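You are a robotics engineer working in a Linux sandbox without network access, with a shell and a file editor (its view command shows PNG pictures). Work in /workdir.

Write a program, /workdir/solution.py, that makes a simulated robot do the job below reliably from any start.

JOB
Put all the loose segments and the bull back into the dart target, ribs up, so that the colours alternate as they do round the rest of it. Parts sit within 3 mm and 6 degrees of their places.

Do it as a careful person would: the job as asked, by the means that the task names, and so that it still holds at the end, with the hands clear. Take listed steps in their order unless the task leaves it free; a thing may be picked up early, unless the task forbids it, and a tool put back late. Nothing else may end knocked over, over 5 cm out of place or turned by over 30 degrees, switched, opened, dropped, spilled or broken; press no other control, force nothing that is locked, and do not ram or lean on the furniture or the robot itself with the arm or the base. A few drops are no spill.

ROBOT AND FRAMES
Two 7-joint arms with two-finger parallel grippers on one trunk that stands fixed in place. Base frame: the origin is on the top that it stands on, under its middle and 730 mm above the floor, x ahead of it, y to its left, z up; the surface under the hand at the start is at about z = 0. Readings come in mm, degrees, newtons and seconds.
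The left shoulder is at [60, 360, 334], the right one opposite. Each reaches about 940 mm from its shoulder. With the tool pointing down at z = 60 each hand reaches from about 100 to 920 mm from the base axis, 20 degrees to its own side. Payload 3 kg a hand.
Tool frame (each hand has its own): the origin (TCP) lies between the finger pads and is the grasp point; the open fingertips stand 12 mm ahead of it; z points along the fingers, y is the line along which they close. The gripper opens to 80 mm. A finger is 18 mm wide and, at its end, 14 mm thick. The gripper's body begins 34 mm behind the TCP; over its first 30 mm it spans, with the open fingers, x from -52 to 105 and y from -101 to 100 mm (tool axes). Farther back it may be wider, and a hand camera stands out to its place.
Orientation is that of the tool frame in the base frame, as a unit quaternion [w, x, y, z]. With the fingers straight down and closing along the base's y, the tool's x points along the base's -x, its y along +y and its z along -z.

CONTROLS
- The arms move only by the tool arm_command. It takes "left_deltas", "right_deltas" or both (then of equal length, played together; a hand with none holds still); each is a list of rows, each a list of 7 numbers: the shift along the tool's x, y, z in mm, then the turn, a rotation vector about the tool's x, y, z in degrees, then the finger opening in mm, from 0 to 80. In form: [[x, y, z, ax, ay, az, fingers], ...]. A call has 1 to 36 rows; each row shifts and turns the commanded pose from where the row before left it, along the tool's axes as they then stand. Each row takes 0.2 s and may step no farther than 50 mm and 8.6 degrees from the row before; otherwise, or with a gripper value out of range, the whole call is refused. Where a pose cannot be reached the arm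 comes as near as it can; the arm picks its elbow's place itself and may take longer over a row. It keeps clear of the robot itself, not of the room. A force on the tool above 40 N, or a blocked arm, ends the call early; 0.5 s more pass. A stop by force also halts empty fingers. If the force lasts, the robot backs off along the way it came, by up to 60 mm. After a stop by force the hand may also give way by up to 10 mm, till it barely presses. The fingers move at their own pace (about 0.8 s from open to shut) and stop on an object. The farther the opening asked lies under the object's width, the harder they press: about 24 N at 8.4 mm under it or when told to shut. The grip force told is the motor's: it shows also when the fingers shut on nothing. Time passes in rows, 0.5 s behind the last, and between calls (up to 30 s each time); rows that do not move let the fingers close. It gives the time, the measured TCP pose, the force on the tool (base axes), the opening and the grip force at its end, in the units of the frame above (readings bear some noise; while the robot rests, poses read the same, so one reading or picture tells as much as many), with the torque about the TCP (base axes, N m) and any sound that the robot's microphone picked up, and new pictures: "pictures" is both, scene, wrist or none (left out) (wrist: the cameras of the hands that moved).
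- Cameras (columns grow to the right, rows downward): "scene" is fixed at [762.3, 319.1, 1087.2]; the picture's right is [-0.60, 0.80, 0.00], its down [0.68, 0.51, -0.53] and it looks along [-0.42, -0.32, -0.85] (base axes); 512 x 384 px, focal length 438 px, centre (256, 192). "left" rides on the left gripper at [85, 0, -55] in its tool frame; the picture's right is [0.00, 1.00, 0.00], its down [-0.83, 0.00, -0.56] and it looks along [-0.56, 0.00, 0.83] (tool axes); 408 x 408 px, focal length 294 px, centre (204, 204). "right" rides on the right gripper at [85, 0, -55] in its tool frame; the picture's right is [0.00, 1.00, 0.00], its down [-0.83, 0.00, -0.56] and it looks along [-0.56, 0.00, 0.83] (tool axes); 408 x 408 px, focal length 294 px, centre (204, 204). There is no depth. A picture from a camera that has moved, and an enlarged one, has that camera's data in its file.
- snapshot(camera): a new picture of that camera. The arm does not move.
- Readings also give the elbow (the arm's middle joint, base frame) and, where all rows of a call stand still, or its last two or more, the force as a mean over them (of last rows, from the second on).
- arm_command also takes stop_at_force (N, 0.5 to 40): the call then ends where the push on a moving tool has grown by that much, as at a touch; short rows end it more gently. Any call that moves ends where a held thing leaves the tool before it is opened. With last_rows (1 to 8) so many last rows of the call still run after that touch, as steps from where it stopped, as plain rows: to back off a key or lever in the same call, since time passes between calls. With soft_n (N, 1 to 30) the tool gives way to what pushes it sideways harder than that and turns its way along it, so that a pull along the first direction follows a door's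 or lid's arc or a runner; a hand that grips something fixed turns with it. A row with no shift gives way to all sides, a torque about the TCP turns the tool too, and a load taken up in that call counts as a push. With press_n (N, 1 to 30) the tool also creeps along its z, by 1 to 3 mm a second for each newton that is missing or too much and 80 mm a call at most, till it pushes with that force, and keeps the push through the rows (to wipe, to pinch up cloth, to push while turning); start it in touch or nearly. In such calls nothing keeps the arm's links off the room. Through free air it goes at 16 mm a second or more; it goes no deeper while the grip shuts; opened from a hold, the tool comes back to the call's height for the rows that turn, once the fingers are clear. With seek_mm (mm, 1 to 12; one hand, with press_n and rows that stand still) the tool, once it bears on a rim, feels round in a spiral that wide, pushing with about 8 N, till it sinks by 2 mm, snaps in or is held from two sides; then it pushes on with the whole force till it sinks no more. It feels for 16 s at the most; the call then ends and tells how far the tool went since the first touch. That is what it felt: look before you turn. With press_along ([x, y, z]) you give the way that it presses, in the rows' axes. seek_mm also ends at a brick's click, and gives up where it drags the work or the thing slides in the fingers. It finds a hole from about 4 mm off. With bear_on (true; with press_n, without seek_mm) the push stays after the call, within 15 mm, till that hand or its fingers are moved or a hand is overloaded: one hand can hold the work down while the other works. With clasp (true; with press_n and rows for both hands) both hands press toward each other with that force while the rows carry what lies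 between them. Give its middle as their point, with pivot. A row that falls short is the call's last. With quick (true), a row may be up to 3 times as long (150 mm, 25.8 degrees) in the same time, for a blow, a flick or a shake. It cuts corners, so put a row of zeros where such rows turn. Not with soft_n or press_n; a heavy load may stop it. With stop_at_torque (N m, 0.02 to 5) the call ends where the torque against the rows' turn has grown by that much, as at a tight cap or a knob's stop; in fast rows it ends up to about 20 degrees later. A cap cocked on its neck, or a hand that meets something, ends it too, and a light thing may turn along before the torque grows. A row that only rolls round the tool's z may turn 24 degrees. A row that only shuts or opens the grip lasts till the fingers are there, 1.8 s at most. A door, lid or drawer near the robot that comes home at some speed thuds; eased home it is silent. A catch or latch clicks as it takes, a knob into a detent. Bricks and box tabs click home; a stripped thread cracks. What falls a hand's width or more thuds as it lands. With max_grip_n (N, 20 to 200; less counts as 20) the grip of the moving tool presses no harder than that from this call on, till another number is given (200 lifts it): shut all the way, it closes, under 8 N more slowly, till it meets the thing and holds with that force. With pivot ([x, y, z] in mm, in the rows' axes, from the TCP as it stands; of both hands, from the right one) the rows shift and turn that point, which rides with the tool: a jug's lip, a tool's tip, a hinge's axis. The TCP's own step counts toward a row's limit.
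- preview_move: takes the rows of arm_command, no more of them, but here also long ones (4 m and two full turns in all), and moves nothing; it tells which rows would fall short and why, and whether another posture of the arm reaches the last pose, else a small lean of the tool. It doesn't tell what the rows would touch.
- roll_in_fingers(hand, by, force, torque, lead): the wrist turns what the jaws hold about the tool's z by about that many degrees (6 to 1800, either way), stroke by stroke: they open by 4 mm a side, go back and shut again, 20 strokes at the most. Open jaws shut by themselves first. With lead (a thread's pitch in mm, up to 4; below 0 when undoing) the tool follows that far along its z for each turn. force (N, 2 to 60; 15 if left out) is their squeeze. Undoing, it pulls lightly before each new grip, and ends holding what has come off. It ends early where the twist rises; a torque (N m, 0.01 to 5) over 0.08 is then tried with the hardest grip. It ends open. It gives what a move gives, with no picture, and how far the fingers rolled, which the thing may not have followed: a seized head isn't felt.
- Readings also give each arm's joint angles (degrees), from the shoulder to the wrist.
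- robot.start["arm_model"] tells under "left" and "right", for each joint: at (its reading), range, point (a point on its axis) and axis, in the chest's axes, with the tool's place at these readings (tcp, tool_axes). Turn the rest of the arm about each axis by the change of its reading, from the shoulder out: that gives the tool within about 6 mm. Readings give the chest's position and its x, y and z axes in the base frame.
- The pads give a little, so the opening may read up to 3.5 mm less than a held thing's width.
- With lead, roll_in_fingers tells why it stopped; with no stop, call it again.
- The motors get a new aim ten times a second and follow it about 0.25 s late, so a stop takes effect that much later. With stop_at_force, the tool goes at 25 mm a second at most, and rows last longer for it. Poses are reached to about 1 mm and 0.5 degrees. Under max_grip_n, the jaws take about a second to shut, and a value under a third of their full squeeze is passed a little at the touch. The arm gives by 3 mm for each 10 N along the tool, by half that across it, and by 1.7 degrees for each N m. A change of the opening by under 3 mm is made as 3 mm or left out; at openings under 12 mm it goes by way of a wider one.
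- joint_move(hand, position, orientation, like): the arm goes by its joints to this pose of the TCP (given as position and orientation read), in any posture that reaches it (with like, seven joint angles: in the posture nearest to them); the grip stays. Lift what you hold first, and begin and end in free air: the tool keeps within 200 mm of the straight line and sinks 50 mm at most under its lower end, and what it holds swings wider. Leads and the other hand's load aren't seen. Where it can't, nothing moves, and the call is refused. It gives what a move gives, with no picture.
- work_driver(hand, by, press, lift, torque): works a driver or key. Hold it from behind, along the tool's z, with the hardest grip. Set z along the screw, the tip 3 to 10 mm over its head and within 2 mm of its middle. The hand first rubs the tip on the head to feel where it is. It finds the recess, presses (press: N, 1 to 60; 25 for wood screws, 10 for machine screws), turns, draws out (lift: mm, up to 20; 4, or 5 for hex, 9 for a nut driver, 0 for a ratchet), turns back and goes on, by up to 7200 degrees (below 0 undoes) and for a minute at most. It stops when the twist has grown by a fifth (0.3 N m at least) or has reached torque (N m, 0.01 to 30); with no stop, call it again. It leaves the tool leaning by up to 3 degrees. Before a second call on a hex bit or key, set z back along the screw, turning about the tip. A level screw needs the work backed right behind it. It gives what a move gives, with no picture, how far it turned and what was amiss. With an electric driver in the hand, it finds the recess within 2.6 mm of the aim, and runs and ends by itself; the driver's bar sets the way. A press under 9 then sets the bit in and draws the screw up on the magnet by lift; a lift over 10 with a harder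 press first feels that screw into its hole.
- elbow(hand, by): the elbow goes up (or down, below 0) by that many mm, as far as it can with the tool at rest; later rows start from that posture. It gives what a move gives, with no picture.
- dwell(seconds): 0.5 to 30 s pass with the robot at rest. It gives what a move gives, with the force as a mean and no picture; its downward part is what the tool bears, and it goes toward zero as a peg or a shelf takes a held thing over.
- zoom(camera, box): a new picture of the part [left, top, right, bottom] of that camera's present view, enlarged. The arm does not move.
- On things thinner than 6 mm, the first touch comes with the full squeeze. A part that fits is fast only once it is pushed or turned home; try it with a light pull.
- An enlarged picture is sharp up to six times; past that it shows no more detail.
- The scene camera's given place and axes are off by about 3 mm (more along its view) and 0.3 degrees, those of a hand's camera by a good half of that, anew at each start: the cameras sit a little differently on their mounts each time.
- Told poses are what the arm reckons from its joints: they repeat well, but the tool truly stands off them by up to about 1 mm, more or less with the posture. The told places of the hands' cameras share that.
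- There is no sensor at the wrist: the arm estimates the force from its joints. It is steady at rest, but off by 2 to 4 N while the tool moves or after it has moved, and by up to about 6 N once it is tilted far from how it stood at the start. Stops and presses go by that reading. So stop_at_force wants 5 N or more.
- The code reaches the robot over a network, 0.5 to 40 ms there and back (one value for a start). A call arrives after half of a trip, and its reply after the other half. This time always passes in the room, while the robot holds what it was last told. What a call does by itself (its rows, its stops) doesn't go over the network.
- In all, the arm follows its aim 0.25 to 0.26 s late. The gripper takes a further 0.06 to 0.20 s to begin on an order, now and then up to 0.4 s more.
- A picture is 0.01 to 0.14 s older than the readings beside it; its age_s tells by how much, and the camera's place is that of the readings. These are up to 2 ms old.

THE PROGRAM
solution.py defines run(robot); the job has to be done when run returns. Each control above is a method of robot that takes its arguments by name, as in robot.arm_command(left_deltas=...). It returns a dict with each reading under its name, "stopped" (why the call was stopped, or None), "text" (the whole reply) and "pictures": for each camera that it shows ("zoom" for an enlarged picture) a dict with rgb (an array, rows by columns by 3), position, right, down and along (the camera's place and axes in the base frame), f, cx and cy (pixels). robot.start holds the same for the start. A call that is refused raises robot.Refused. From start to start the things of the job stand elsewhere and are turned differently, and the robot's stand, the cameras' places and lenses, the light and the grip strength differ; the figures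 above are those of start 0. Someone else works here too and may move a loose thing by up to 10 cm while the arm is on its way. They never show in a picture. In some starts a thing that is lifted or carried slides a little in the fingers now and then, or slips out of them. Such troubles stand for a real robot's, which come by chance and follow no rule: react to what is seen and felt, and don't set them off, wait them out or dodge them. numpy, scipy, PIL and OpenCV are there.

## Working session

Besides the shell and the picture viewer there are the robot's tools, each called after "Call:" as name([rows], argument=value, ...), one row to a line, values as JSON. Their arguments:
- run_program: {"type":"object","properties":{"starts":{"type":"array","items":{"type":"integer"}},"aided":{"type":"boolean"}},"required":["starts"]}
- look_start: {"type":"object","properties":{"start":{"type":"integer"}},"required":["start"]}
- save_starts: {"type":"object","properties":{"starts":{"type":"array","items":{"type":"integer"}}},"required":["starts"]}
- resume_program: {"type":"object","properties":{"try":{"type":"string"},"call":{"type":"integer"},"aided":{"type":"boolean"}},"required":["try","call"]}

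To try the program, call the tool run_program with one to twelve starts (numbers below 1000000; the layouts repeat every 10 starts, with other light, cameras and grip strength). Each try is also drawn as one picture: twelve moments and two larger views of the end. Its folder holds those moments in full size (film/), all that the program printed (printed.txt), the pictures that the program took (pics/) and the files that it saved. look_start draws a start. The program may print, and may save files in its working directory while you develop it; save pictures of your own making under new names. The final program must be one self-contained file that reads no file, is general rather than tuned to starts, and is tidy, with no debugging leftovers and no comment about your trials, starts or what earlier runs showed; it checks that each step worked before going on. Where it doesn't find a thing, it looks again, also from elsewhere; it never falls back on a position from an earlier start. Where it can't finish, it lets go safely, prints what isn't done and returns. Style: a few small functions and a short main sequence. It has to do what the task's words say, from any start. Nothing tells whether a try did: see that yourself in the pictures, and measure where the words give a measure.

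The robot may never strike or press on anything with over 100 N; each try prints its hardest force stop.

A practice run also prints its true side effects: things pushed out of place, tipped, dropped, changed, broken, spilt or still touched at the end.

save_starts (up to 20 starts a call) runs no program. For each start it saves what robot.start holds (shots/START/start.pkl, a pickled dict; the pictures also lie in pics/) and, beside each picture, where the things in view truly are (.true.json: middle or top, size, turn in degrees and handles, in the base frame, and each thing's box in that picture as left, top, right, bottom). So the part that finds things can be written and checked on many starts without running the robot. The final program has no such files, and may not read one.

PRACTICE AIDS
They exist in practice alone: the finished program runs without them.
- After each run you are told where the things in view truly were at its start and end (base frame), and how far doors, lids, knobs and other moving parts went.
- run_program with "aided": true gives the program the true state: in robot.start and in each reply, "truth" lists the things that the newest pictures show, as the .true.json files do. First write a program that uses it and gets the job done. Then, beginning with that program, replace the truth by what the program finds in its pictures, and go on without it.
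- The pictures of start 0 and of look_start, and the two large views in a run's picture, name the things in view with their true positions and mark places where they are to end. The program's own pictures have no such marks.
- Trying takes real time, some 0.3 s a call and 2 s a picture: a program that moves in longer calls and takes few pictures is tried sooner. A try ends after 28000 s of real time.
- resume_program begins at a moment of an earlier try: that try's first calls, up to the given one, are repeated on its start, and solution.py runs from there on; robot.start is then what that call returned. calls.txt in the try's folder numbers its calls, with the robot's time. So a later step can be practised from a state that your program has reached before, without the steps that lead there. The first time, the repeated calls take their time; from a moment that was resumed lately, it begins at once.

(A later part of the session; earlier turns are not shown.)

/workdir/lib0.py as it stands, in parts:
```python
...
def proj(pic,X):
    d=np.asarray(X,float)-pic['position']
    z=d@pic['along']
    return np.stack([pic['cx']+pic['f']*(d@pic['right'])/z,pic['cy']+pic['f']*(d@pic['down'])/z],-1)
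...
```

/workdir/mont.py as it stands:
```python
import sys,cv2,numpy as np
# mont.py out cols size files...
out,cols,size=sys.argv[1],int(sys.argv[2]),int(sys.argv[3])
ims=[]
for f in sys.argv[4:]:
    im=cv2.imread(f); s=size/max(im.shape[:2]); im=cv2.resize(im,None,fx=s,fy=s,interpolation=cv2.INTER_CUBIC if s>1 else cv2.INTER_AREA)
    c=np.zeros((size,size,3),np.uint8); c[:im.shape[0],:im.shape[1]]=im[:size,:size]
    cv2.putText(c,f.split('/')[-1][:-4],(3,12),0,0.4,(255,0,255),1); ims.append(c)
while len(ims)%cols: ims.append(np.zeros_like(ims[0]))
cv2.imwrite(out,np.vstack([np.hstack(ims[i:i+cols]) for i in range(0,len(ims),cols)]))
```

```bash
cd /workdir; python3 - <<'E'
import pickle,cv2,os
P=pickle.load(open('runs/004_start0/e2.pkl','rb'))
os.makedirs('pics/e2',exist_ok=True)
for k,p in P.items(): cv2.imwrite(f'pics/e2/{k}.png',p['rgb'][...,::-1])
E
cd pics/e2; python3 ../../mont.py ../a.png 4 408 narrow?.png long?.png short?.png wide?.png;  python3 ../../mont.py ../b.png 4 408 plug?.png ring?.png bull?.png treble0.png treble1.png filled0.png filled1.png filledd1.png; head -c 5000 ../../runs/004_start0/printed.txt
```

```text
left go [369.7 230.  306.9] err [-0.41  0.7  -0.17] [ 0.22 -0.39  0.07] None t 2.1 [-0.6, 1.2, 1.8] 80.0 [12.2, -14.7, 4.4, 136.8, 10.2, 90.5, 13.2]
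left go [432.7 293.  139.9] err [-0.61  0.2   0.43] [-0.4   0.55  0.12] None t 3.7 [-2.2, 0.6, 2.0] 80.0 [7.7, 10.1, 0.5, 135.5, 4.6, 68.8, 5.1]
left go [368.6 322.1 140.4] err [-0.06 -0.43  0.52] [-0.1  -0.21  0.05] None t 7.0 [-0.3, -0.1, -0.4] 80.0 [9.9, -17.4, -3.5, 172.2, -2.3, 25.0, -41.4]
left go [363.9 268.6 140.4] err [0.23 0.44 0.02] [ 0.25 -0.03 -0.13] None t 10.9 [0.4, 1.8, 0.1] 80.0 [0.9, -16.6, 19.5, 170.8, 13.0, 25.3, 48.0]
left go [333.4 293.  131.8] err [ 4.47 -2.7   0.96] [-0.59  1.27 -5.47] None t 14.0 [0.5, 0.7, -0.6] 80.0 [-39.2, -64.4, 84.8, 173.8, 86.9, 57.6, -29.3]
left go [348.7  91.  139.9] err [-0.11  0.1   0.93] [-0.51 -0.06 -0.28] None t 16.8 [-1.7, 1.3, 1.2] 80.0 [-66.6, -51.5, 98.0, 132.6, 57.9, 93.4, -7.7]
left go [284.6 120.1 140.4] err [-0.26 -0.03  0.22] [ 0.06 -0.15 -0.1 ] None t 20.0 [1.8, -0.4, 0.1] 80.0 [-21.1, -55.9, 83.0, 162.7, 72.5, 59.6, -51.1]
left go [279.9  66.6 140.4] err [0.23 0.14 0.02] [ 0.08 -0.22  0.38] None t 23.9 [1.5, 1.0, -1.5] 80.0 [-23.7, -65.7, 87.5, 155.3, 77.1, 68.8, 42.6]
left go [249.4  91.  131.8] err [-0.23  0.2   0.36] [ 0.09  0.13 -0.24] None t 26.7 [1.0, -0.6, -1.6] 80.0 [-8.3, -67.4, 90.1, 164.8, 82.4, 58.5, 9.0]
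left go [472.7 195.  139.9] err [-0.01 -0.5   0.13] [-0.25  0.19  0.04] None t 29.5 [-3.7, 2.0, 0.9] 80.0 [-94.7, -53.8, 104.9, 119.1, 49.7, 94.1, -19.2]
left go [408.6 224.1 140.4] err [ 0.44 -0.73  0.52] [-0.1  -0.21 -0.1 ] None t 32.7 [0.1, -0.4, 0.4] 80.0 [-55.2, -43.9, 86.6, 155.5, 64.3, 50.2, -72.6]
left go [403.9 170.6 140.4] err [-0.57 -0.26  0.22] [ 0.08 -0.22  0.01] None t 36.6 [-2.2, 1.1, -0.1] 80.0 [-52.1, -56.3, 89.3, 151.4, 71.8, 61.0, 21.0]
left go [373.4 195.  131.8] err [-0.03 -0.2  -0.04] [-0.09  0.13  0.24] None t 39.4 [-0.1, 0.0, -0.2] 80.0 [-40.6, -54.4, 89.6, 162.2, 81.6, 47.2, -21.9]
left go [425.7 218.  144.9] err [ 0.49  0.4  -0.07] [0.15 0.33 0.29] None t 42.2 [-2.7, -1.8, 0.7] 80.0 [-88.2, -44.9, 102.2, 130.3, 44.7, 87.4, -18.8]
left go [361.6 247.1 145.4] err [ 0.24  0.57 -0.68] [-0.26 -0.01 -0.1 ] None t 45.4 [-0.7, -0.7, 1.1] 80.0 [-40.7, -41.0, 75.4, 165.2, 60.8, 46.4, -70.6]
left go [356.9 193.6 145.4] err [ 0.03 -1.06 -0.88] [-0.22 -0.08  0.01] None t 49.4 [-1.3, 2.8, -1.1] 80.0 [-40.8, -55.5, 83.3, 160.4, 70.8, 59.9, 22.0]
left go [326.4 218.  136.8] err [-0.03  0.1   0.46] [ 0.34 -0.33 -0.03] None t 52.1 [1.6, -0.1, 1.4] 80.0 [-25.9, -54.9, 82.7, 171.9, 81.5, 46.6, -19.0]
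left go [400. 300. 300.] err [-0.6  0.6 -0.1] [-0.23 -0.11 -0.11] None t 54.9 [-0.2, -1.0, -0.9] 80.0 [-46.4, -55.7, 51.4, 153.8, 42.1, 73.7, -25.2]
right go [ 450. -550.  300.] err [-0.1 -0.6 -0.4] [-0.23 -0.11 -0.11] None t 56.4 [1.7, 0.7, 0.6] 80.0 [-12.7, -17.8, -13.0, 142.5, -4.6, 55.0, -22.6]
right go [ 359.7 -684.   139.9] err [-0.61 -0.4   0.33] [-0.1   0.3   0.33] None t 58.3 [0.4, -1.8, 0.1] 80.0 [-20.0, 15.7, -19.7, 129.5, -18.0, 64.1, -28.0]
right go [ 295.6 -654.9  140.4] err [ 0.44 -0.53  0.92] [-0.46  0.09  0.16] None t 61.5 [2.0, -1.7, -0.2] 80.0 [-26.2, -6.9, -26.7, 160.1, -6.2, 26.3, 2.9]
right go [ 290.9 -708.4  140.4] err [-0.97 -0.46  0.12] [ 0.25 -0.03 -0.24] None t 65.4 [1.3, 0.3, -0.8] 80.0 [-21.6, -0.6, -35.2, 153.2, -0.6, 27.0, -96.5]
right go [ 260.4 -684.   131.8] err [ 0.07  0.7  -0.04] [ 0.23  0.02 -0.02] None t 68.2 [1.0, 0.2, -0.6] 80.0 [-22.7, -6.1, -36.7, 162.7, 16.4, 17.5, -74.8]
right go [ 608.7 -536.   139.9] err [ 0.89 -0.4  -0.37] [-0.03  0.19  0.11] None t 71.8 [1.2, -1.1, -0.2] 80.0 [-6.5, 39.0, -10.5, 89.4, -2.6, 85.1, -15.5]
right go [ 544.6 -506.9  140.4] err [ 0.04 -0.33  0.12] [0.   0.   0.16] None t 74.9 [0.8, -0.5, 0.5] 80.0 [0.6, 11.9, -17.0, 136.2, 6.4, 32.6, 28.7]
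right go [ 539.9 -560.4  140.4] err [ 1.13 -0.36 -0.78] [-0.22 -0.08 -0.24] None t 78.9 [0.6, -0.5, 0.3] 80.0 [-15.6, 13.5, -6.9, 133.2, 3.2, 33.6, -65.2]
right go [ 509.4 -536.   131.8] err [-0.63  0.3   0.16] [-0.12 -0.33 -0.1 ] None t 81.7 [0.5, 0.1, -0.2] 80.0 [-12.7, 8.1, -7.4, 146.9, 16.8, 16.1, -35.8]
right go [ 450. -350.  300.] err [ 0.7  0.1 -0.9] [ 0.23 -0.23  0.23] None t 84.5 [1.5, -1.3, -0.2] 80.0 [-1.7, -25.5, 3.2, 149.9, 1.4, 55.3, 0.6]
right go [ 433.7 -191.   161.9] err [-0.41  1.1   0.83] [ 0.03  0.33 -0.11] None t 86.1 [0.8, -2.2, -0.6] 80.0 [6.9, 10.9, 12.9, 130.5, 9.4, 71.5, 14.7]
right go [ 379.1 -232.   160.7] err [-0.28  0.39 -0.47] [-0.03 -0.16 -0.05] None t 89.7 [0.9, -0.3, 0.4] 80.0 [12.8, -15.8, 10.5, 166.0, 6.2, 29.6, -52.5]
right go [ 353.  -205.9  160.7] err [-0.31 -0.38 -0.27] [ 0.17 -0.32 -0.04] None t 92.7 [0.5, -0.2, 0.2] 80.0 [9.0, -19.3, 22.5, 168.2, 14.0, 30.2, -1.8]
right go [ 324.7 -191.   161.9] err [ 0.49 -0.2   0.83] [-0.22  0.19 -0.07] None t 95.3 [1.4, -1.6, -0.8] 80.0 [5.0, -4.1, 20.2, 150.0, 16.6, 66.5, 13.7]
right go [ 270.1 -232.   160.7] err [ 3.52  1.79 -0.47] [-0.8   1.54  2.27] None t 99.8 [0.6, -0.2, -1.0] 80.0 [-25.5
```

View /workdir/pics/a.png

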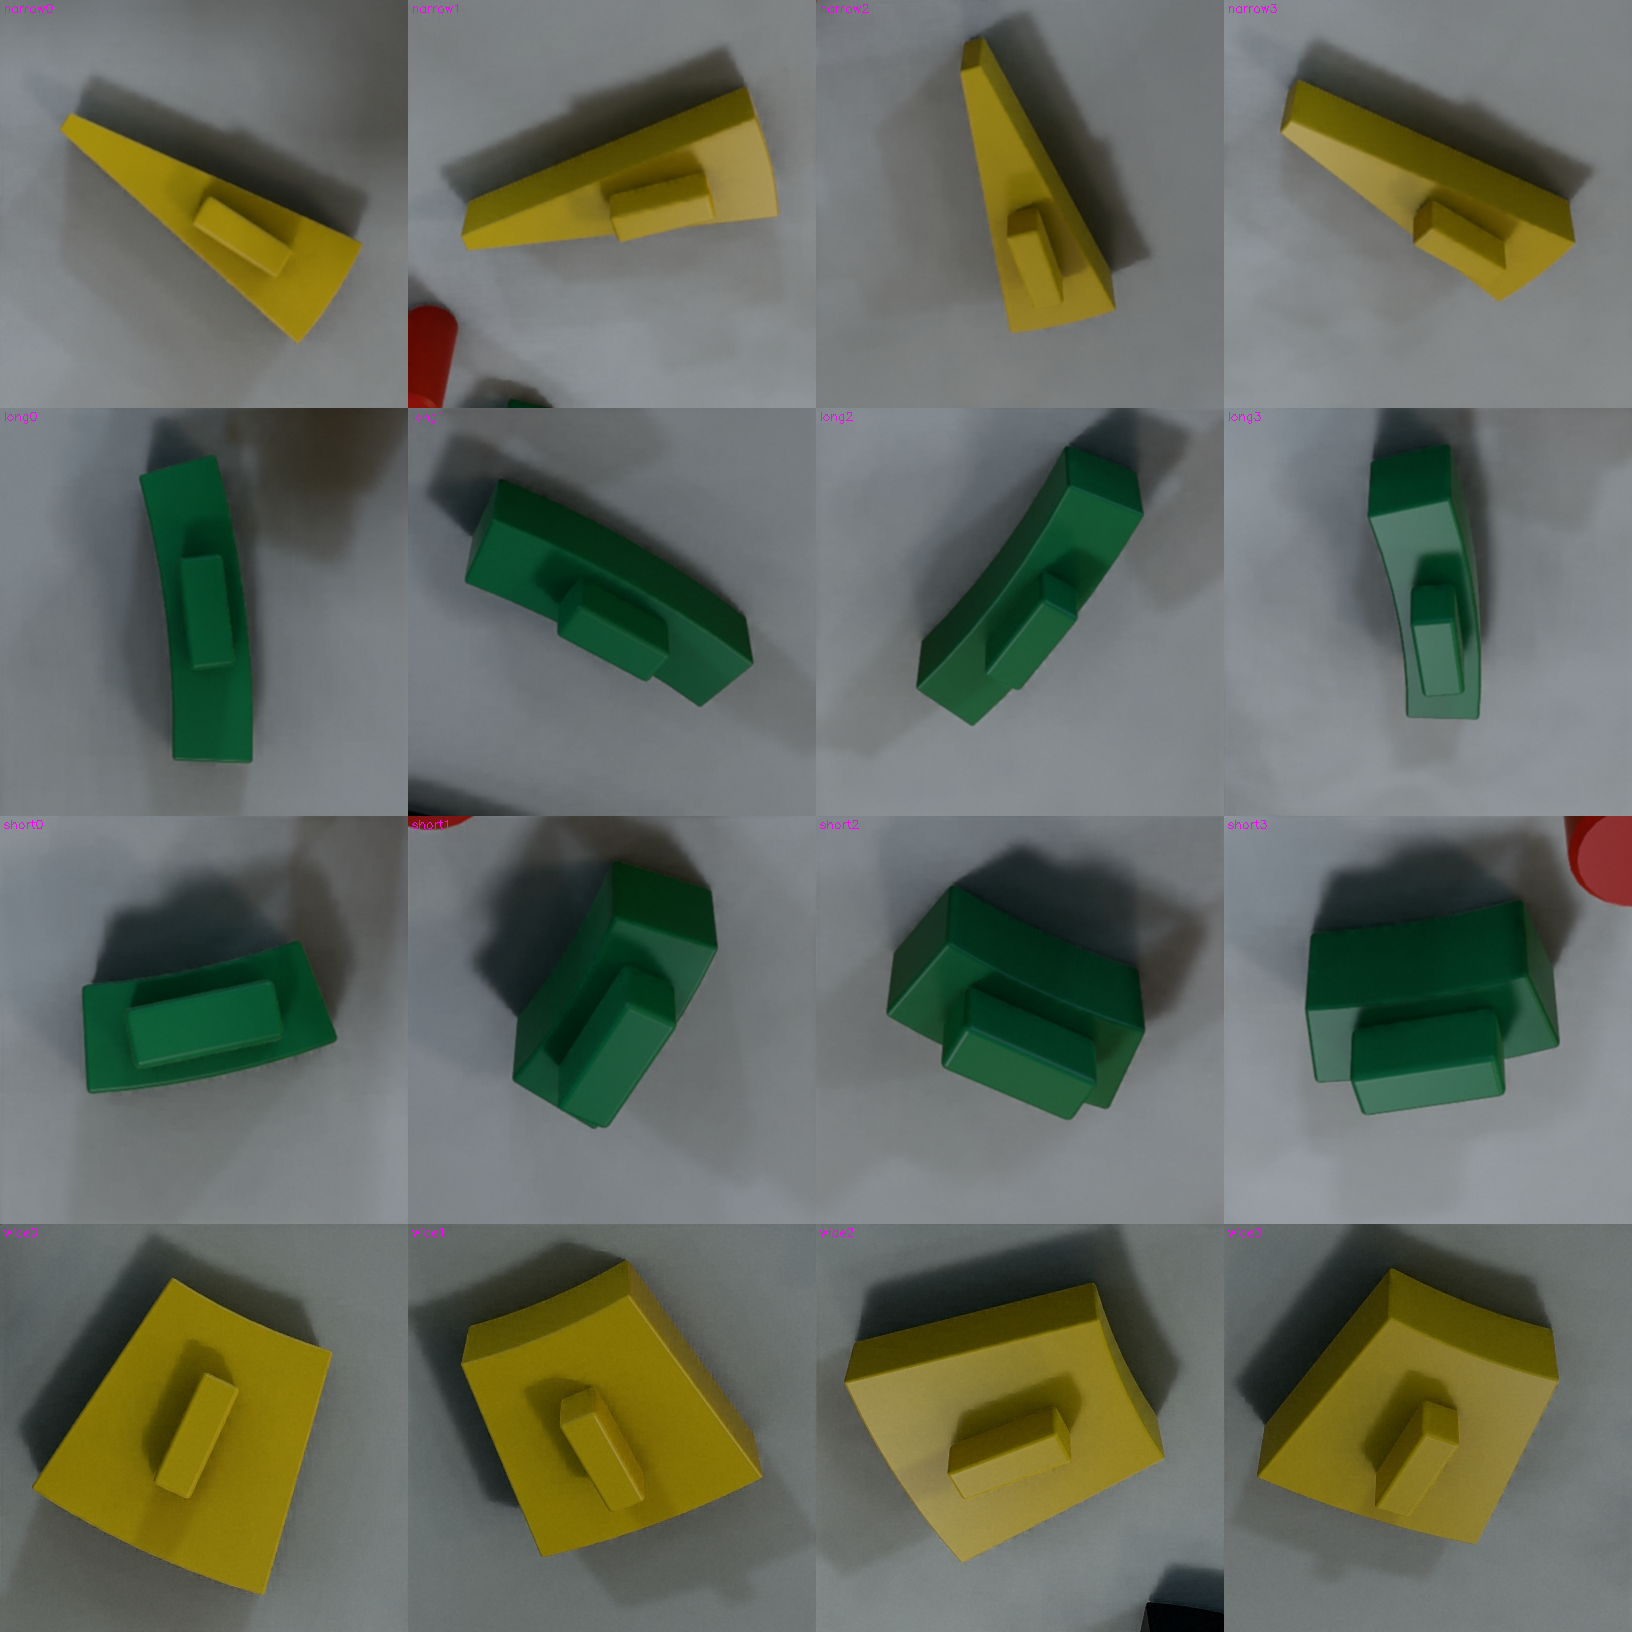

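View /workdir/pics/b.png

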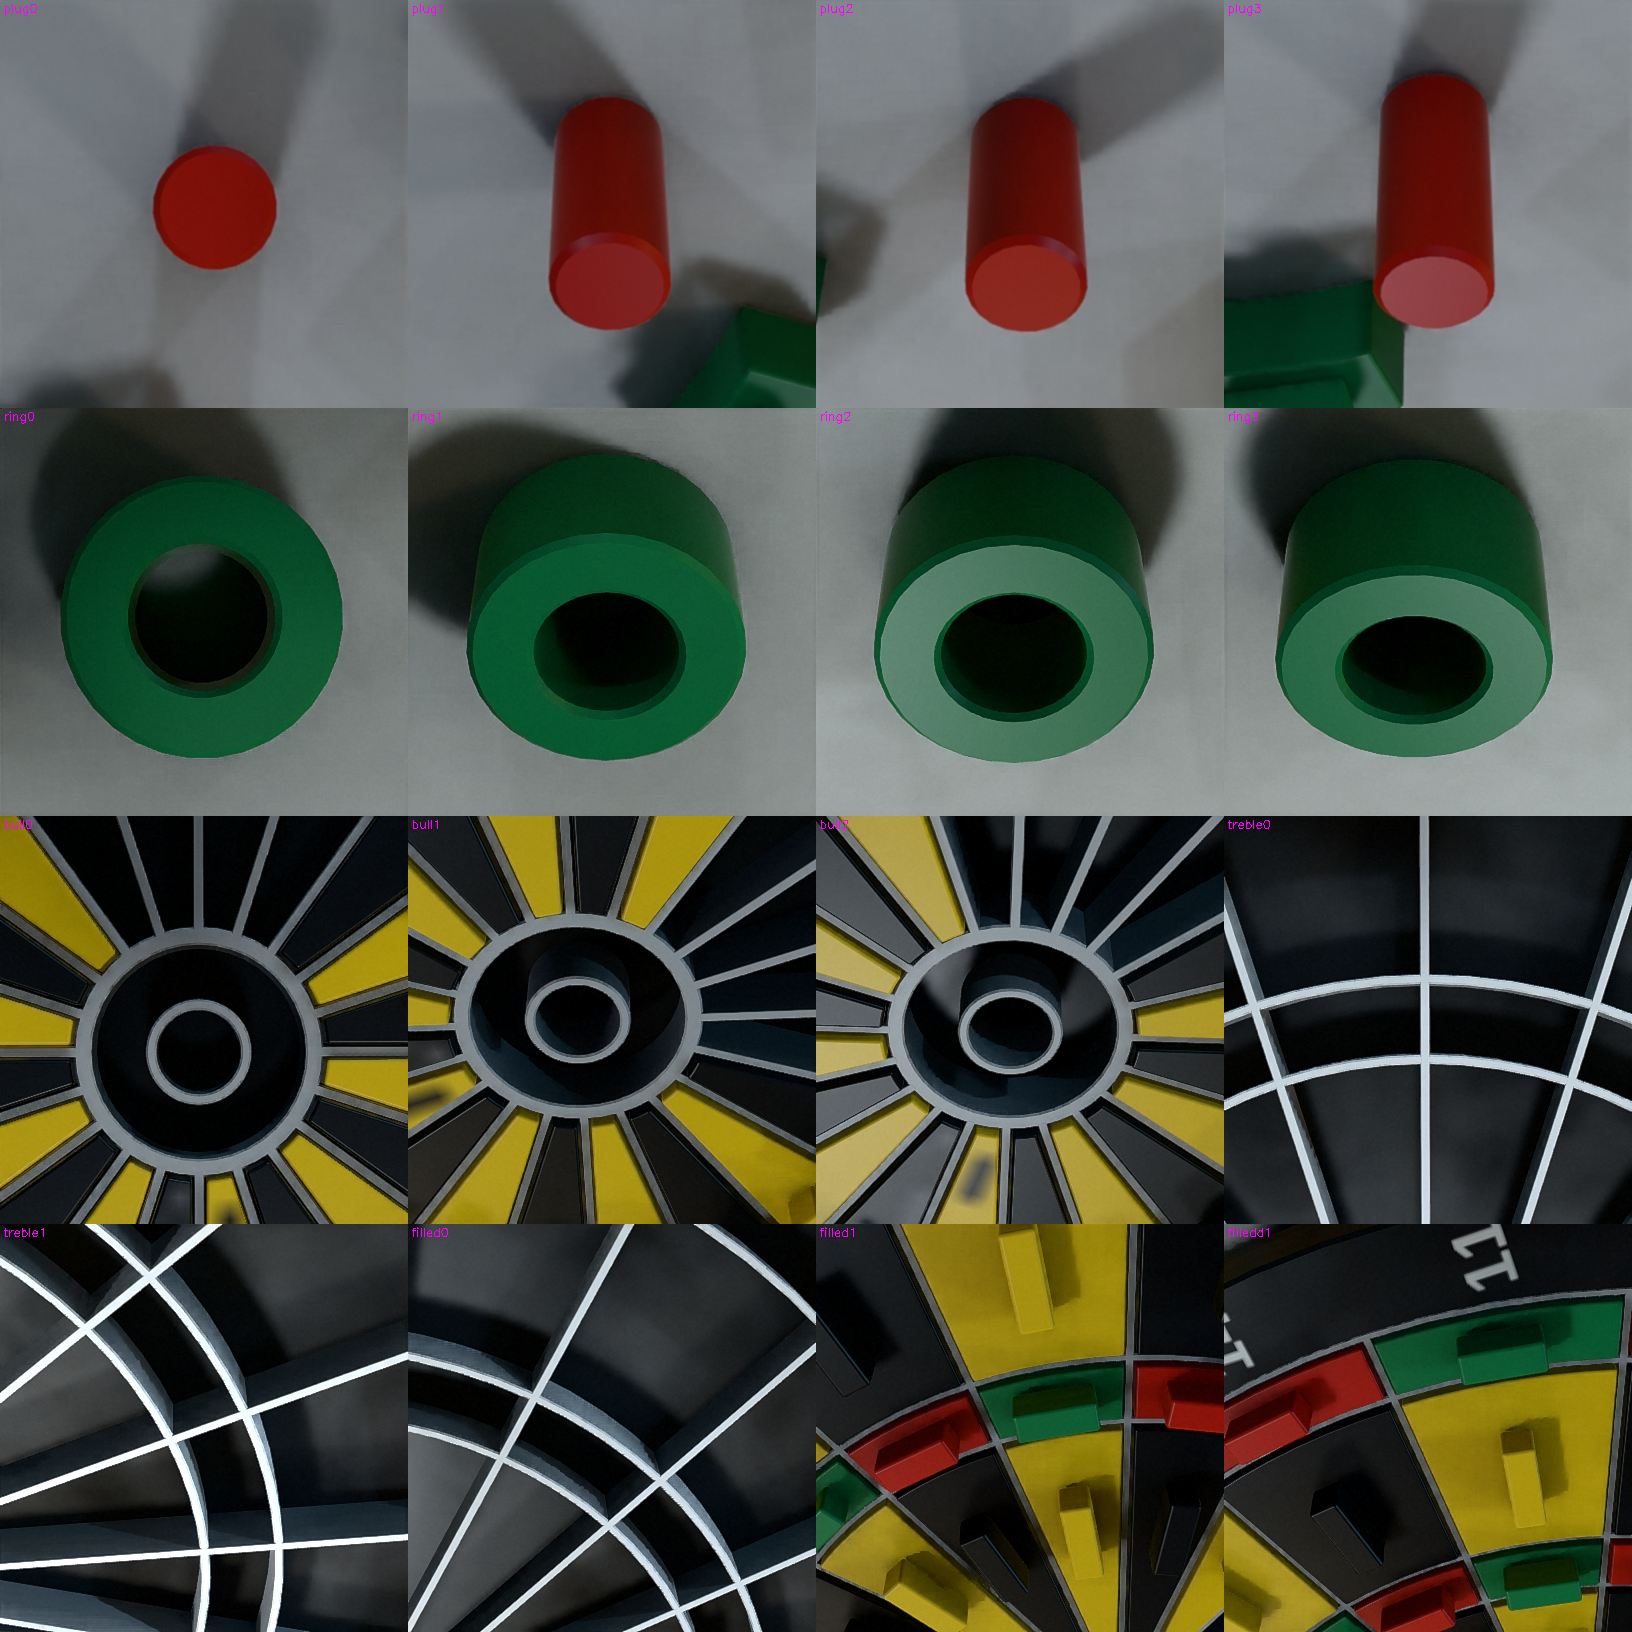

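```bash
cd /workdir; mkdir -p dev; cat > dev/shape.py <<'E'
import pickle,numpy as np,cv2,sys
from scipy.optimize import least_squares
from scipy.ndimage import map_coordinates,gaussian_filter
sys.path.insert(0,'.')
from lib0 import proj,Rot
P=pickle.load(open('runs/004_start0/e2.pkl','rb'))
HA=np.radians(9)
def seg(a,b,n): 
    t=np.linspace(.12,.88,n)[:,None]; a=np.array(a,float);b=np.array(b,float); return a+(b-a)*t, np.tile((b-a)/np.linalg.norm(b-a),(n,1))
def model(s,radial):
    ri,ro,g,h,rc,l,w,H=s
    out=[]
    ai,ao=HA-np.arcsin(g/ri),HA-np.arcsin(g/ro)
    for z in (0,h):
        for r,a in((ri,ai),(ro,ao)):
            t=np.linspace(-a,a,14)*.85
            out.append((np.c_[r*np.cos(t),r*np.sin(t),np.full(14,z)],np.c_[-np.sin(t),np.cos(t),0*t]))
        for sg in(-1,1): out.append(seg([ri*np.cos(ai),sg*ri*np.sin(ai),z],[ro*np.cos(ao),sg*ro*np.sin(ao),z],14))
    for r,a in((ri,ai),(ro,ao)):
        for sg in(-1,1): out.append(seg([r*np.cos(a),sg*r*np.sin(a),0],[r*np.cos(a),sg*r*np.sin(a),h],5))
    a,b=(l/2,w/2) if radial else (w/2,l/2)
    c=[(rc-a,-b),(rc+a,-b),(rc+a,b),(rc-a,b)]
    for i in range(4):
        for z in(h,H): out.append(seg([*c[i],z],[*c[(i+1)%4],z],6))
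        out.append(seg([*c[i],h],[*c[i],H],4))
    return np.vstack([o[0] for o in out]),np.vstack([o[1] for o in out])
def inside(X,s,radial,e=.1):
    ri,ro,g,h,rc,l,w,H=s
    r=np.hypot(X[...,0],X[...,1]); side=X[...,0]*np.sin(HA)-abs(X[...,1])*np.cos(HA)
    a,b=(l/2,w/2) if radial else (w/2,l/2)
    return ((r>ri+e)&(r<ro-e)&(side>g+e)&(X[...,2]<h-e))|((abs(X[...,0]-rc)<a-e)&(abs(X[...,1])<b-e)&(X[...,2]<H-e)&(X[...,2]>h-1))
def fit(name,s0,radial,c,yaw):
    pics=[P[f'{name}{k}'] for k in range(4)]
    ims=[gaussian_filter(np.sqrt(p['rgb'].astype(float)),(.8,.8,0)) for p in pics]
    rm=(s0[0]+s0[1])/2
    x=np.r_[s0,np.tile([c[0],c[1],0,yaw],4)]
    def world(x,k,X):
        q=x[8+4*k:12+4*k]; R=Rot.from_euler('z',q[3],degrees=True).as_matrix()
        return (X-[rm,0,0])@R.T+q[:3],R
    for it,rng in enumerate([22,16,12,8,6,4,3,3,3]):
        obs=[]
        X,T=model(x[:8],radial)
        for k,p in enumerate(pics):
            W,R=world(x,k,X); cam=R.T@(p['position']-x[8+4*k:11+4*k])+[rm,0,0]
            d=cam-X; d/=np.linalg.norm(d,axis=1)[:,None]
            vis=~inside(X[:,None]+d[:,None]*np.arange(.5,50,.5)[None,:,None],x[:8],radial).any(1)
            u=proj(p,W); t=proj(p,W+T@R.T*.1)-u; ln=np.linalg.norm(t,axis=1); t/=ln[:,None]; n=np.c_[-t[:,1],t[:,0]]
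            vis&=ln>.15*p['f']/220*.1*2
            o=np.arange(-rng,rng+.01,.25); S=u[:,None]+n[:,None]*o[None,:,None]-.5
            prof=np.stack([map_coordinates(ims[k][...,ch],[S[...,1],S[...,0]],order=1) for ch in range(3)],-1)
            g=np.linalg.norm(np.gradient(prof,axis=1),axis=2); j=g.argmax(1); gm=g.max(1)
            vis&=(j>0)&(j<len(o)-1)&(gm>(.12 if it<4 else .04))
            obs.append((vis,n,u+n*o[j][:,None],np.minimum(gm,.3)/.3))
        def res(y):
            X,_=model(y[:8],radial); r=[]
            for k,p in enumerate(pics):
                vis,n,m,wt=obs[k]; r.append((((proj(p,world(y,k,X)[0])-m)*n).sum(1)*wt)[vis])
                r.append([y[10+4*k]*3])
            r.append((y[:8]-s0)*(10 if it<3 else .05))
            return np.concatenate(r)
        sol=least_squares(res,x,loss='soft_l1' if it<3 else 'cauchy',f_scale=max(.6,rng/8)); x=sol.x
    print(name,np.round(x[:8],2),'len',x[1]-x[0]); print(np.round(x[8:].reshape(4,4),2),np.median(abs(sol.fun)))
    outs=[]
    for k,p in enumerate(pics):
        im=p['rgb'].copy(); X,_=model(x[:8],radial); u=proj(p,world(x,k,X)[0])
        for a in u[obs[k][0]]: cv2.circle(im,(int(a[0]),int(a[1])),1,(255,0,255),-1)
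        outs.append(im)
    return np.hstack(outs)
r=[fit('narrow',[24.5,103,1.4,16,75,20,7,26],True,[393,293],57),
fit('long',[176,190.5,1.4,16,183,20,7,26],False,[309,91],97),
fit('short',[105.5,120,1.4,16,112.7,20,7,26],False,[433,195],12),
fit('wide',[122,173.5,1.4,16,148,20,7,26],True,[320,-684],-25)]
cv2.imwrite('pics/a.png',np.vstack(r)[...,::-1])
E
python3 dev/shape.py
```

```text
narrow [19.47 97.15  0.71 15.58 70.05 23.02  7.16 25.77] len 77.6810028350576
[[ 3.9640e+02  2.9735e+02 -0.0000e+00  5.7240e+01]
 [ 3.9667e+02  2.9689e+02  6.3000e-01  5.6690e+01]
 [ 3.9627e+02  2.9793e+02 -2.0000e-02  5.6820e+01]
 [ 3.9740e+02  2.9743e+02 -4.0000e-02  5.7120e+01]] 0.28645044812735476
long [171.03 185.54   0.29  15.45 178.45  18.97   7.44  25.46] len 14.513900344363151
[[ 3.0829e+02  9.6640e+01 -1.0000e-02  9.6900e+01]
 [ 3.0874e+02  9.5770e+01  3.0000e-02  9.6840e+01]
 [ 3.0837e+02  9.7350e+01  4.0000e-02  9.7140e+01]
 [ 3.0990e+02  9.7060e+01 -5.6000e-01  9.6560e+01]] 0.2917937668287744
short [83.77 98.39 -1.96 15.91 90.78 19.16  7.56 25.71] len 14.61419558960091
[[ 4.5539e+02  1.9936e+02  5.0000e-02  1.1720e+01]
 [ 4.5675e+02  1.9791e+02 -1.4000e+00  1.2170e+01]
 [ 4.5571e+02  2.0039e+02 -8.5000e-01  1.1540e+01]
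 [ 4.5394e+02  2.0013e+02  2.6200e+00  1.2060e+01]] 0.37411187596970247
wide [133.34 184.88   2.91  16.04 159.24  23.55   7.47  25.31] len 51.542167627170784
[[ 3.1153e+02 -6.8177e+02  1.2300e+00 -2.5040e+01]
 [ 3.1066e+02 -6.8153e+02 -1.0000e-02 -2.5180e+01]
 [ 3.1243e+02 -6.8067e+02 -2.1000e-01 -2.5030e+01]
 [ 3.1179e+02 -6.8158e+02  1.1000e-01 -2.5100e+01]] 0.29499555210257755
```

```bash
cd /workdir; cat > dev/boardfit.py <<'E'
import pickle,numpy as np,cv2,sys
np.set_printoptions(suppress=True,linewidth=160)
from scipy.optimize import least_squares
from scipy.ndimage import map_coordinates,gaussian_filter
sys.path.insert(0,'.')
from lib0 import proj,Rot
P=pickle.load(open('runs/004_start0/e2.pkl','rb'))
E=pickle.load(open('runs/003_start0/e1.pkl','rb'))
P['b']=E['board']['pictures']['right'];P['bz']=E['boardz']['pictures']['zoom'];P['bz2']=E['boardz2']['pictures']['zoom']
names=['b','bz','bz2','bull0','bull1','bull2','treble0','treble1','treble2','double0','double1','double2','filled0','filled1','filled2','filledd0','filledd1','filledd2']
# triangulate bull centre
A=[];b=[]
for n,u in[('bull0',(198.7,236)),('bull1',(169.5,203.5)),('bull2',(194,215.5))]:
    p=P[n]; d=p['along']+p['right']*(u[0]-p['cx'])/p['f']+p['down']*(u[1]-p['cy'])/p['f']; d/=np.linalg.norm(d)
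    M=np.eye(3)-np.outer(d,d);A.append(M);b.append(M@p['position'])
c=np.linalg.lstsq(np.vstack(A),np.concatenate(b),rcond=None)[0];print(c)
p=P['b']
g=np.arange(-220,220,.25); X,Y=np.meshgrid(g,g,indexing='ij')
u=proj(p,np.stack([X+c[0],Y+c[1],0*X+c[2]],-1)).astype(np.float32)-.5
r=np.arange(0,220,.25)
for nm,ang in(('b',171),('b',189),('b',207),('b',153),('bz',171),('bz',189)):
    p=P[nm]
    u=proj(p,np.c_[c[0]+r*np.cos(np.radians(ang)),c[1]+r*np.sin(np.radians(ang)),0*r+c[2]])-.5
    v=map_coordinates(p['rgb'].mean(2),[u[:,1],u[:,0]],order=3)
    from scipy.signal import find_peaks
    print(nm,ang,r[find_peaks(v,prominence=40)[0]])
E
python3 dev/boardfit.py; cd pics/e2;  python3 ../../mont.py ../b.png 4 408 treble2.png double?.png filled2.png filledd0.png filledd2.png ../../runs/003_start0/pics/007_right.png
```

```text
[ 400.99510629 -191.87505157   22.74743694]
b 171 [  9.5   22.   105.75 123.   177.75 195.75 204.75 209.   213.5 ]
b 189 [  9.75  23.75 105.75 124.   178.5  196.75 204.5  213.75]
b 207 [  9.75  22.75 106.   124.   179.   197.   204.25 211.5 ]
b 153 [  9.    21.75 105.   123.   177.5  195.25 204.   214.25]
bz 171 [  9.25  21.5  105.5  123.75]
bz 189 [  9.   22.  105.  123.5]
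```

View /workdir/pics/b.png

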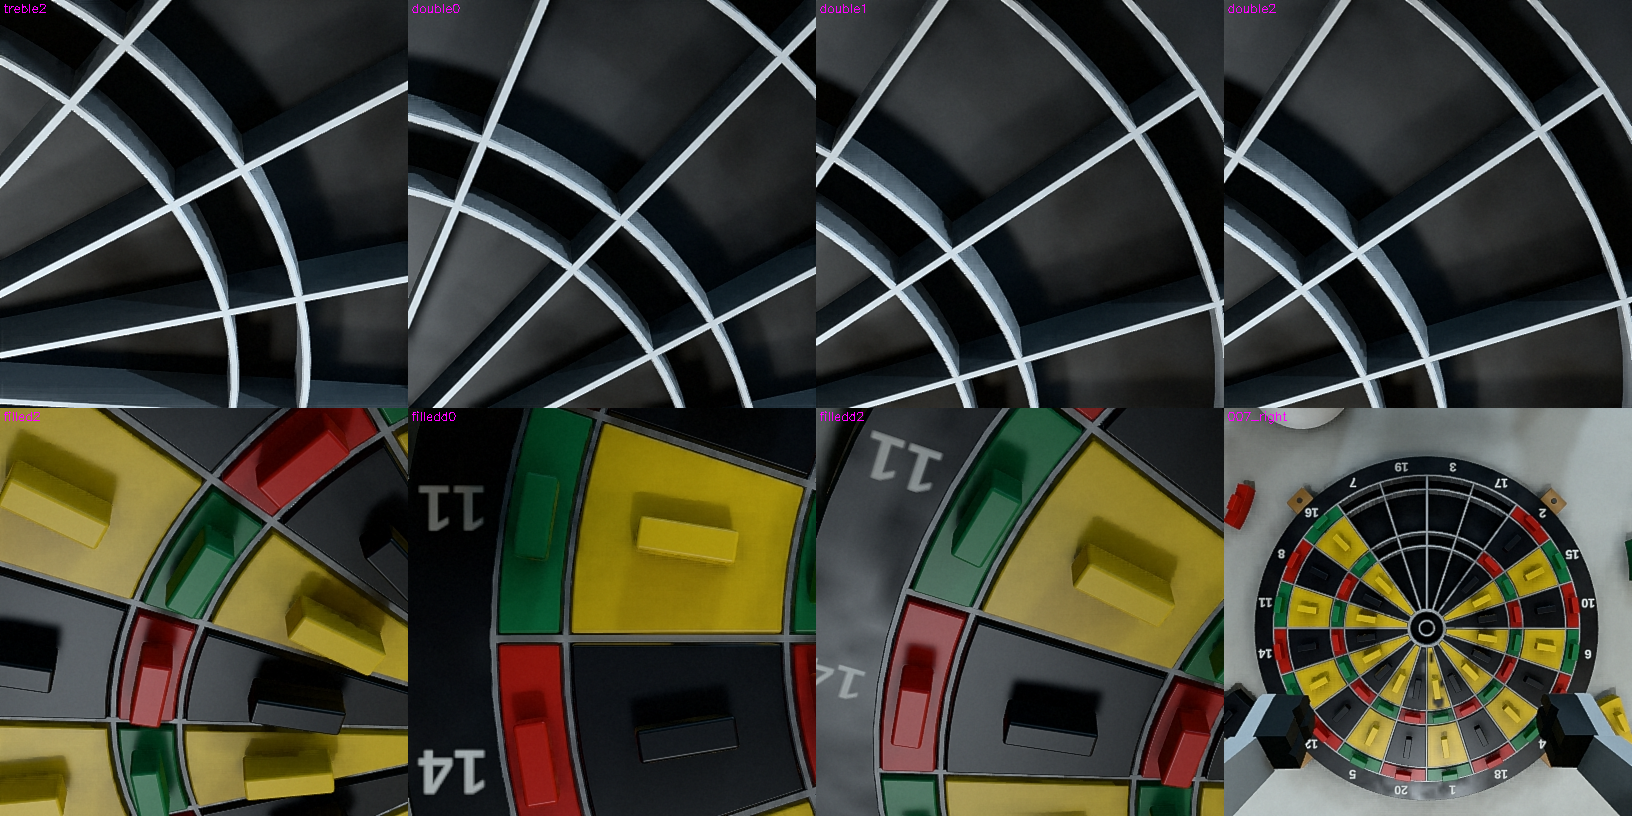

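```bash
cd /workdir; cat > dev/boardfit2.py <<'E'
exec(open('dev/boardfit.py').read().split("p=P['b']")[0])
def bmodel(s):
    # s: r0 r1 r2 r3 r4 r5, t0 t1 t(ring) t(spoke)
    pts=[];tan=[];pol=[]
    for i in range(6):
        t=s[6+min(i,2)]
        a=np.radians(np.arange(0,360,18)[:,None]+ (np.array([9.]) if i<2 else np.arange(3,16,2.))[None]).ravel()
        for sg in(-1,1):
            r=s[i]+sg*t/2
            pts.append(np.c_[r*np.cos(a),r*np.sin(a),0*a]);tan.append(np.c_[-np.sin(a),np.cos(a),0*a]*sg)
    r=np.r_[np.arange(30,102,5),111,118,np.arange(129,175,5),184,191]
    for k in range(20):
        a=np.radians(18*k);e=np.array([np.cos(a),np.sin(a),0]);n=np.array([-e[1],e[0],0])
        for sg in(-1,1):
            pts.append(r[:,None]*e+n*sg*s[9]/2);tan.append(np.tile(-e*sg,(len(r),1)))
    return np.vstack(pts),np.vstack(tan)
s0=np.array([9.3,22.5,105.3,123.3,178,196,2,3,2,2])
pics=[P[n] for n in names]
ims=[gaussian_filter(p['rgb'].astype(float).min(2),.6) for p in pics]
x=np.r_[s0,np.tile([c[0],c[1],c[2],0.],len(pics))]
def world(x,k,X):
    q=x[10+4*k:14+4*k]; R=Rot.from_euler('z',q[3],degrees=True).as_matrix()
    return X@R.T+q[:3],R
# coarse: brute force xy per view
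for k,p in enumerate(pics):
    X,T=bmodel(np.r_[s0[:6],0,0,0,0]); im=gaussian_filter(ims[k],1)-gaussian_filter(ims[k],8); best=[]
    for dx in np.arange(-4,4,.4):
        for dy in np.arange(-4,4,.4):
            u=proj(p,X+c+[dx,dy,0])-.5; best.append((map_coordinates(im,[u[:,1],u[:,0]],order=1).sum(),dx,dy))
    x[10+4*k:12+4*k]+=max(best)[1:]
for it,rng in enumerate([1,.8,.6,.5,.5,.5]):
    obs=[];X,T=bmodel(x[:10])
    for k,p in enumerate(pics):
        W,R=world(x,k,X); N=np.cross(T@R.T,[0,0,1])
        o=np.linspace(-rng,rng,41); S=proj(p,W[:,None]+N[:,None]*o[None,:,None])-.5
        prof=map_coordinates(ims[k],[S[...,1],S[...,0]],order=3,cval=np.nan,mode='constant')
        g=-np.gradient(prof,axis=1); ok=np.isfinite(g).all(1); g=np.nan_to_num(g); j=g.argmax(1)
        emp=W[:,0]-c[0]<-np.hypot(*(W-c)[:,:2].T)*np.cos(np.radians(35))
        ok&=(j>0)&(j<40)&(prof[:,0]-prof[:,-1]>25)&(emp|(np.hypot(*X[:,:2].T)<26)|(k<2)|(k>13))
        obs.append((ok,N,W+N*o[j][:,None]))
    def res(y):
        X,_=bmodel(y[:10]);r=[]
        for k,p in enumerate(pics):
            ok,N,M=obs[k]; W=world(y,k,X[ok])[0]; d=W-p['position']; W2=p['position']+d*((M[ok,2]-p['position'][2])/d[:,2])[:,None]
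            r.append(((W2-M[ok])*N[ok]).sum(1)*(.3 if k==0 else 1))
        r.append([(y[12::4].mean()-c[2])*100])
        return np.concatenate(r)
    sol=least_squares(res,x,loss='cauchy',f_scale=.15);x=sol.x
    print(np.round(x[:10],2),np.median(abs(sol.fun)))
for k,n in enumerate(names): print(n,np.round(x[10+4*k:14+4*k],2),obs[k][0].sum(),np.round(pics[k]['position']))
E
time python3 dev/boardfit2.py
```

```text
[ 400.99510629 -191.87505157   22.74743694]
[ 10.26  24.92 114.78 134.26 193.75 213.2    2.27   3.56   2.17   2.04] 0.075799320632066
[ 29.24  71.52 328.73 384.55 554.99 610.66   6.5   11.02   6.3    5.82] 0.07510395795959753
[ 29.23  71.47 329.07 385.02 555.67 611.67   6.7   10.99   6.48   5.77] 0.13550880786966066
[ 29.21  71.37 328.68 384.54 555.03 610.86   6.73  10.94   6.51   5.79] 0.14106947622936505
[ 29.53  72.19 332.55 389.03 561.51 618.08   6.8   11.05   6.6    5.83] 0.12044168929632967
[ 29.47  72.19 332.48 388.96 561.38 617.9    6.92  11.11   6.61   5.82] 0.12951095660298673
b [ 445.36 -198.68 -786.71    0.47] 3 [ 380. -190.  400.]
bz [ 445.69 -198.79 -787.28    0.32] 662 [ 380. -190.  400.]
bz2 [ 445.12 -199.12 -789.04   -0.36] 64 [ 380. -190.  400.]
bull0 [ 414.03 -194.77 -472.46    0.21] 83 [ 395. -191.  256.]
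bull1 [ 509.78   63.94 -383.24   -0.42] 0 [ 350. -312.  215.]
bull2 [ 669.13  -98.93 -382.2    -0.99] 0 [ 273. -236.  215.]
treble0 [ 646.63 -190.94 -477.73   -0.02] 38 [ 286. -192.  256.]
treble1 [ 736.59   56.62 -390.64    0.21] 0 [ 243. -308.  218.]
treble2 [ 766.92   34.16 -392.03    0.18] 0 [ 228. -297.  219.]
double0 [ 792.89  -20.29 -414.7     0.09] 1 [ 218. -269.  231.]
double1 [ 829.67   16.34 -402.96    0.12] 1 [ 201. -288.  224.]
double2 [ 832.41   13.77 -402.63    0.13] 1 [ 200. -287.  224.]
filled0 [ 708.48  -26.7  -325.42   30.12] 0 [ 221. -290.  230.]
filled1 [-8393.97  7280.82  8470.16  1201.54] 0 [ 350. -421.  216.]
filled2 [ 675.18  135.78 -391.31   -0.26] 60 [ 274. -344.  215.]
filledd0 [ 412.96  165.   -477.19    0.44] 30 [ 395. -359.  255.]
filledd1 [ 508.58  430.98 -392.82   -0.75] 39 [ 351. -482.  216.]
filledd2 [ 674.58  262.64 -392.36   -0.37] 53 [ 274. -405.  216.]
real	0m44.204s
user	1m8.890s
sys	0m0.232s
```

```bash
cd /workdir; python3 - <<'E'
s=open('dev/boardfit2.py').read()
s=s.replace("r.append([(y[12::4].mean()-c[2])*100])","Q=y[10:].reshape(-1,4); r.append(((Q-Q.mean(0))*.1).ravel()); r.append([(y[5]-196)*100])")
s=s.replace("r.append(((W2-M[ok])*N[ok]).sum(1)*(.3 if k==0 else 1))","r.append(((W2-M[ok])*N[ok]).sum(1)*(.3 if k==0 else 1))")
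s+='''
Q=x[10:].reshape(-1,4)
# solve for scale and hand-eye offset: cam + s*(Q-cam) + Rc@off = C
A=[];b=[]
for k,p in enumerate(pics):
    Rc=np.c_[p['right'],p['down'],p['along']]
    A.append(np.c_[Q[k,:3]-p['position'],Rc,-np.eye(3)]);b.append(-p['position'])
A=np.vstack(A);b=np.concatenate(b);y=np.linalg.lstsq(A,b,rcond=None)[0];print(y,np.std(A@y-b),x[:10]*y[0])
'''
open('dev/boardfit2.py','w').write(s)
E
time python3 dev/boardfit2.py
```

```text
[ 400.99510629 -191.87505157   22.74743694]
[  9.43  22.91 105.52 123.43 178.12 196.     2.09   3.27   2.     1.88] 0.07476145537164317
[  9.43  22.95 105.52 123.43 178.13 196.     2.09   3.33   2.     1.87] 0.07620343857677586
[  9.43  22.95 105.53 123.45 178.16 196.     2.1    3.33   2.03   1.87] 0.06545265484212764
[  9.43  22.96 105.54 123.45 178.17 196.     2.1    3.34   2.06   1.87] 0.05885750953780558
[  9.43  22.97 105.54 123.45 178.17 196.     2.1    3.34   2.06   1.87] 0.05681383954213507
[  9.43  22.96 105.54 123.45 178.16 196.     2.1    3.34   2.06   1.87] 0.05676459556718363
b [ 401.13 -193.08   23.31    0.27] 1723 [ 380. -190.  400.]
bz [ 401.16 -192.81   23.18    0.23] 1283 [ 380. -190.  400.]
bz2 [ 401.13 -192.93   22.97    0.16] 138 [ 380. -190.  400.]
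bull0 [ 400.89 -191.96   22.87    0.16] 114 [ 395. -191.  256.]
bull1 [ 401.45 -191.4    23.18   -0.07] 111 [ 350. -312.  215.]
bull2 [ 400.36 -192.01   23.2    -0.03] 114 [ 273. -236.  215.]
treble0 [ 400.4  -191.45   23.16    0.22] 149 [ 286. -192.  256.]
treble1 [ 401.28 -190.79   22.47    0.13] 179 [ 243. -308.  218.]
treble2 [ 401.18 -190.98   22.71    0.1 ] 181 [ 228. -297.  219.]
double0 [ 401.2  -191.18   22.41    0.13] 188 [ 218. -269.  231.]
double1 [ 401.09 -190.86   22.55    0.17] 184 [ 201. -288.  224.]
double2 [ 401.2  -190.89   22.78    0.15] 186 [ 200. -287.  224.]
filled0 [ 401.   -191.31   22.68    0.11] 186 [ 221. -290.  230.]
filled1 [ 400.94 -191.89   22.94    0.15] 0 [ 350. -421.  216.]
filled2 [ 399.99 -192.45   23.22    0.37] 139 [ 274. -344.  215.]
filledd0 [ 400.58 -192.95   23.04    0.15] 84 [ 395. -359.  255.]
filledd1 [ 401.02 -192.27   23.03    0.17] 121 [ 351. -482.  216.]
filledd2 [ 400.57 -193.03   23.17    0.04] 100 [ 274. -405.  216.]
[   1.00403896    1.89161107   -1.31284318    0.89221485  399.69375688 -190.40726866   20.76415365] 0.34906352906543775 [  9.47114235  23.05579102 105.96288923 123.94982568 178.88141017 196.79163668   2.11121147   3.35586405   2.065536     1.87706032]
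real	0m21.944s
user	0m31.730s
sys	0m0.232s
```

```bash
cd /workdir; cat > dev/coarse.py <<'E'
import pickle,numpy as np,cv2,sys,json
np.set_printoptions(suppress=True,linewidth=160)
from scipy.signal import fftconvolve
sys.path.insert(0,'.')
from lib0 import proj
def find(p,step=3.):
    xs=np.arange(-100,900,step);ys=np.arange(-900,900,step)
    X,Y=np.meshgrid(xs,ys,indexing='ij')
    u=proj(p,np.stack([X,Y,0*X+21],-1)).astype(np.float32)-.5
    im=cv2.remap(p['rgb'],u[...,0],u[...,1],cv2.INTER_LINEAR)
    f=im.astype(float); s=f.sum(2)+40
    yel=np.clip((np.minimum(f[...,0],f[...,1])-f[...,2])/s,0,1); gr=(f[...,1]-f[...,0])/s
    g=np.arange(-66,67)*step; A,B=np.meshgrid(g,g,indexing='ij'); r=np.hypot(A,B); e=np.exp(10j*np.arctan2(B,A))
    single=((r>35)&(r<103))|((r>127)&(r<176)); ring=((r>107)&(r<123))|((r>180)&(r<196))
    H=fftconvolve(yel,e*single,'same')+fftconvolve(gr,e*ring,'same')
    i,j=np.unravel_index(abs(H).argmax(),H.shape)
    return xs[i],ys[j],np.degrees(np.angle(H[i,j]))/10,abs(H[i,j]),im
ims=[]
for s in range(20):
    d=pickle.load(open(f'shots/{s}/start.pkl','rb'))
    x,y,a,h,im=find(d['pictures']['scene'])
    t=json.load(open(f'shots/{s}/pics/000_scene.true.json'))['things']
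    c=np.array([k['centre'][:2] for k in t])
    dl=np.hypot(*(c-[60,360]).T);dr=np.hypot(*(c-[60,-360]).T)
    print(s,x,y,round(a,1),round(h))
    if s<10:
        print('   ',sorted([(int(min(a,b)),int(max(a,b))) for a,b in zip(dl,dr)])[:6], 'max',int(np.minimum(dl,dr).max()),'pole',np.sort(np.hypot(*c.T))[:2].round(),'board',np.sort(np.hypot(*(c-[x,y]).T))[:2].round())
        dd=np.linalg.norm(c[:,None]-c[None],axis=2)+np.eye(len(c))*999; print('   min sep',dd.min())
        ims.append(im)
cv2.imwrite('pics/a.png',np.vstack([np.hstack(ims[i:i+2]) for i in range(0,10,2)])[...,::-1])
E
python3 dev/coarse.py
```

```text
0 392.0 -192.0 10.0 536
    [(144, 840), (182, 681), (195, 818), (222, 517), (302, 509), (336, 1038)] max 554 pole [205. 267.] board [282. 291.]
   min sep 69.63476143421474
1 353.0 -135.0 9.3 1219
    [(127, 843), (163, 557), (179, 626), (208, 555), (209, 924), (216, 832)] max 485 pole [113. 205.] board [270. 280.]
   min sep 59.80802621722272
2 389.0 -192.0 9.2 1249
    [(168, 682), (207, 822), (213, 515), (227, 893), (251, 575), (321, 1023)] max 557 pole [114. 191.] board [260. 280.]
   min sep 83.81527307120105
3 350.0 -126.0 9.1 1090
    [(151, 784), (205, 515), (205, 705), (210, 885), (215, 565), (216, 783)] max 419 pole [172. 191.] board [262. 274.]
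   min sep 64.93843238021688
4 395.0 -177.0 8.4 1168
    [(148, 579), (150, 787), (187, 906), (261, 836), (301, 954), (302, 533)] max 568 pole [120. 189.] board [253. 264.]
   min sep 84.72307831990054
5 338.0 141.0 9.5 1206
    [(128, 758), (135, 667), (166, 580), (183, 877), (200, 788), (245, 546)] max 505 pole [120. 216.] board [237. 254.]
   min sep 72.78049189171504
6 395.0 -186.0 9.2 1104
    [(118, 709), (156, 673), (174, 886), (223, 535), (242, 852), (250, 919)] max 523 pole [140. 235.] board [267. 287.]
   min sep 72.17340230306452
7 341.0 -198.0 9.1 1202
    [(139, 581), (142, 847), (244, 476), (254, 950), (270, 558), (319, 404)] max 516 pole [107. 125.] board [266. 267.]
   min sep 78.54934754662193
8 392.0 -90.0 9.3 1105
    [(120, 809), (127, 599), (139, 655), (178, 734), (207, 654), (219, 794)] max 448 pole [114. 257.] board [290. 294.]
   min sep 72.67048919609665
9 395.0 -189.0 8.7 1158
    [(182, 678), (217, 854), (240, 960), (259, 946), (279, 532), (320, 873)] max 613 pole [146. 276.] board [266. 271.]
   min sep 76.2954782408499
10 401.0 -198.0 9.0 999
11 338.0 -132.0 9.0 931
12 392.0 -183.0 9.4 1200
13 359.0 -141.0 9.0 1142
14 392.0 -183.0 8.8 1160
15 347.0 156.0 9.1 1117
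16 389.0 -186.0 9.0 1197
17 350.0 -195.0 9.0 997
18 401.0 -81.0 8.9 991
19 395.0 -195.0 9.4 1074
```

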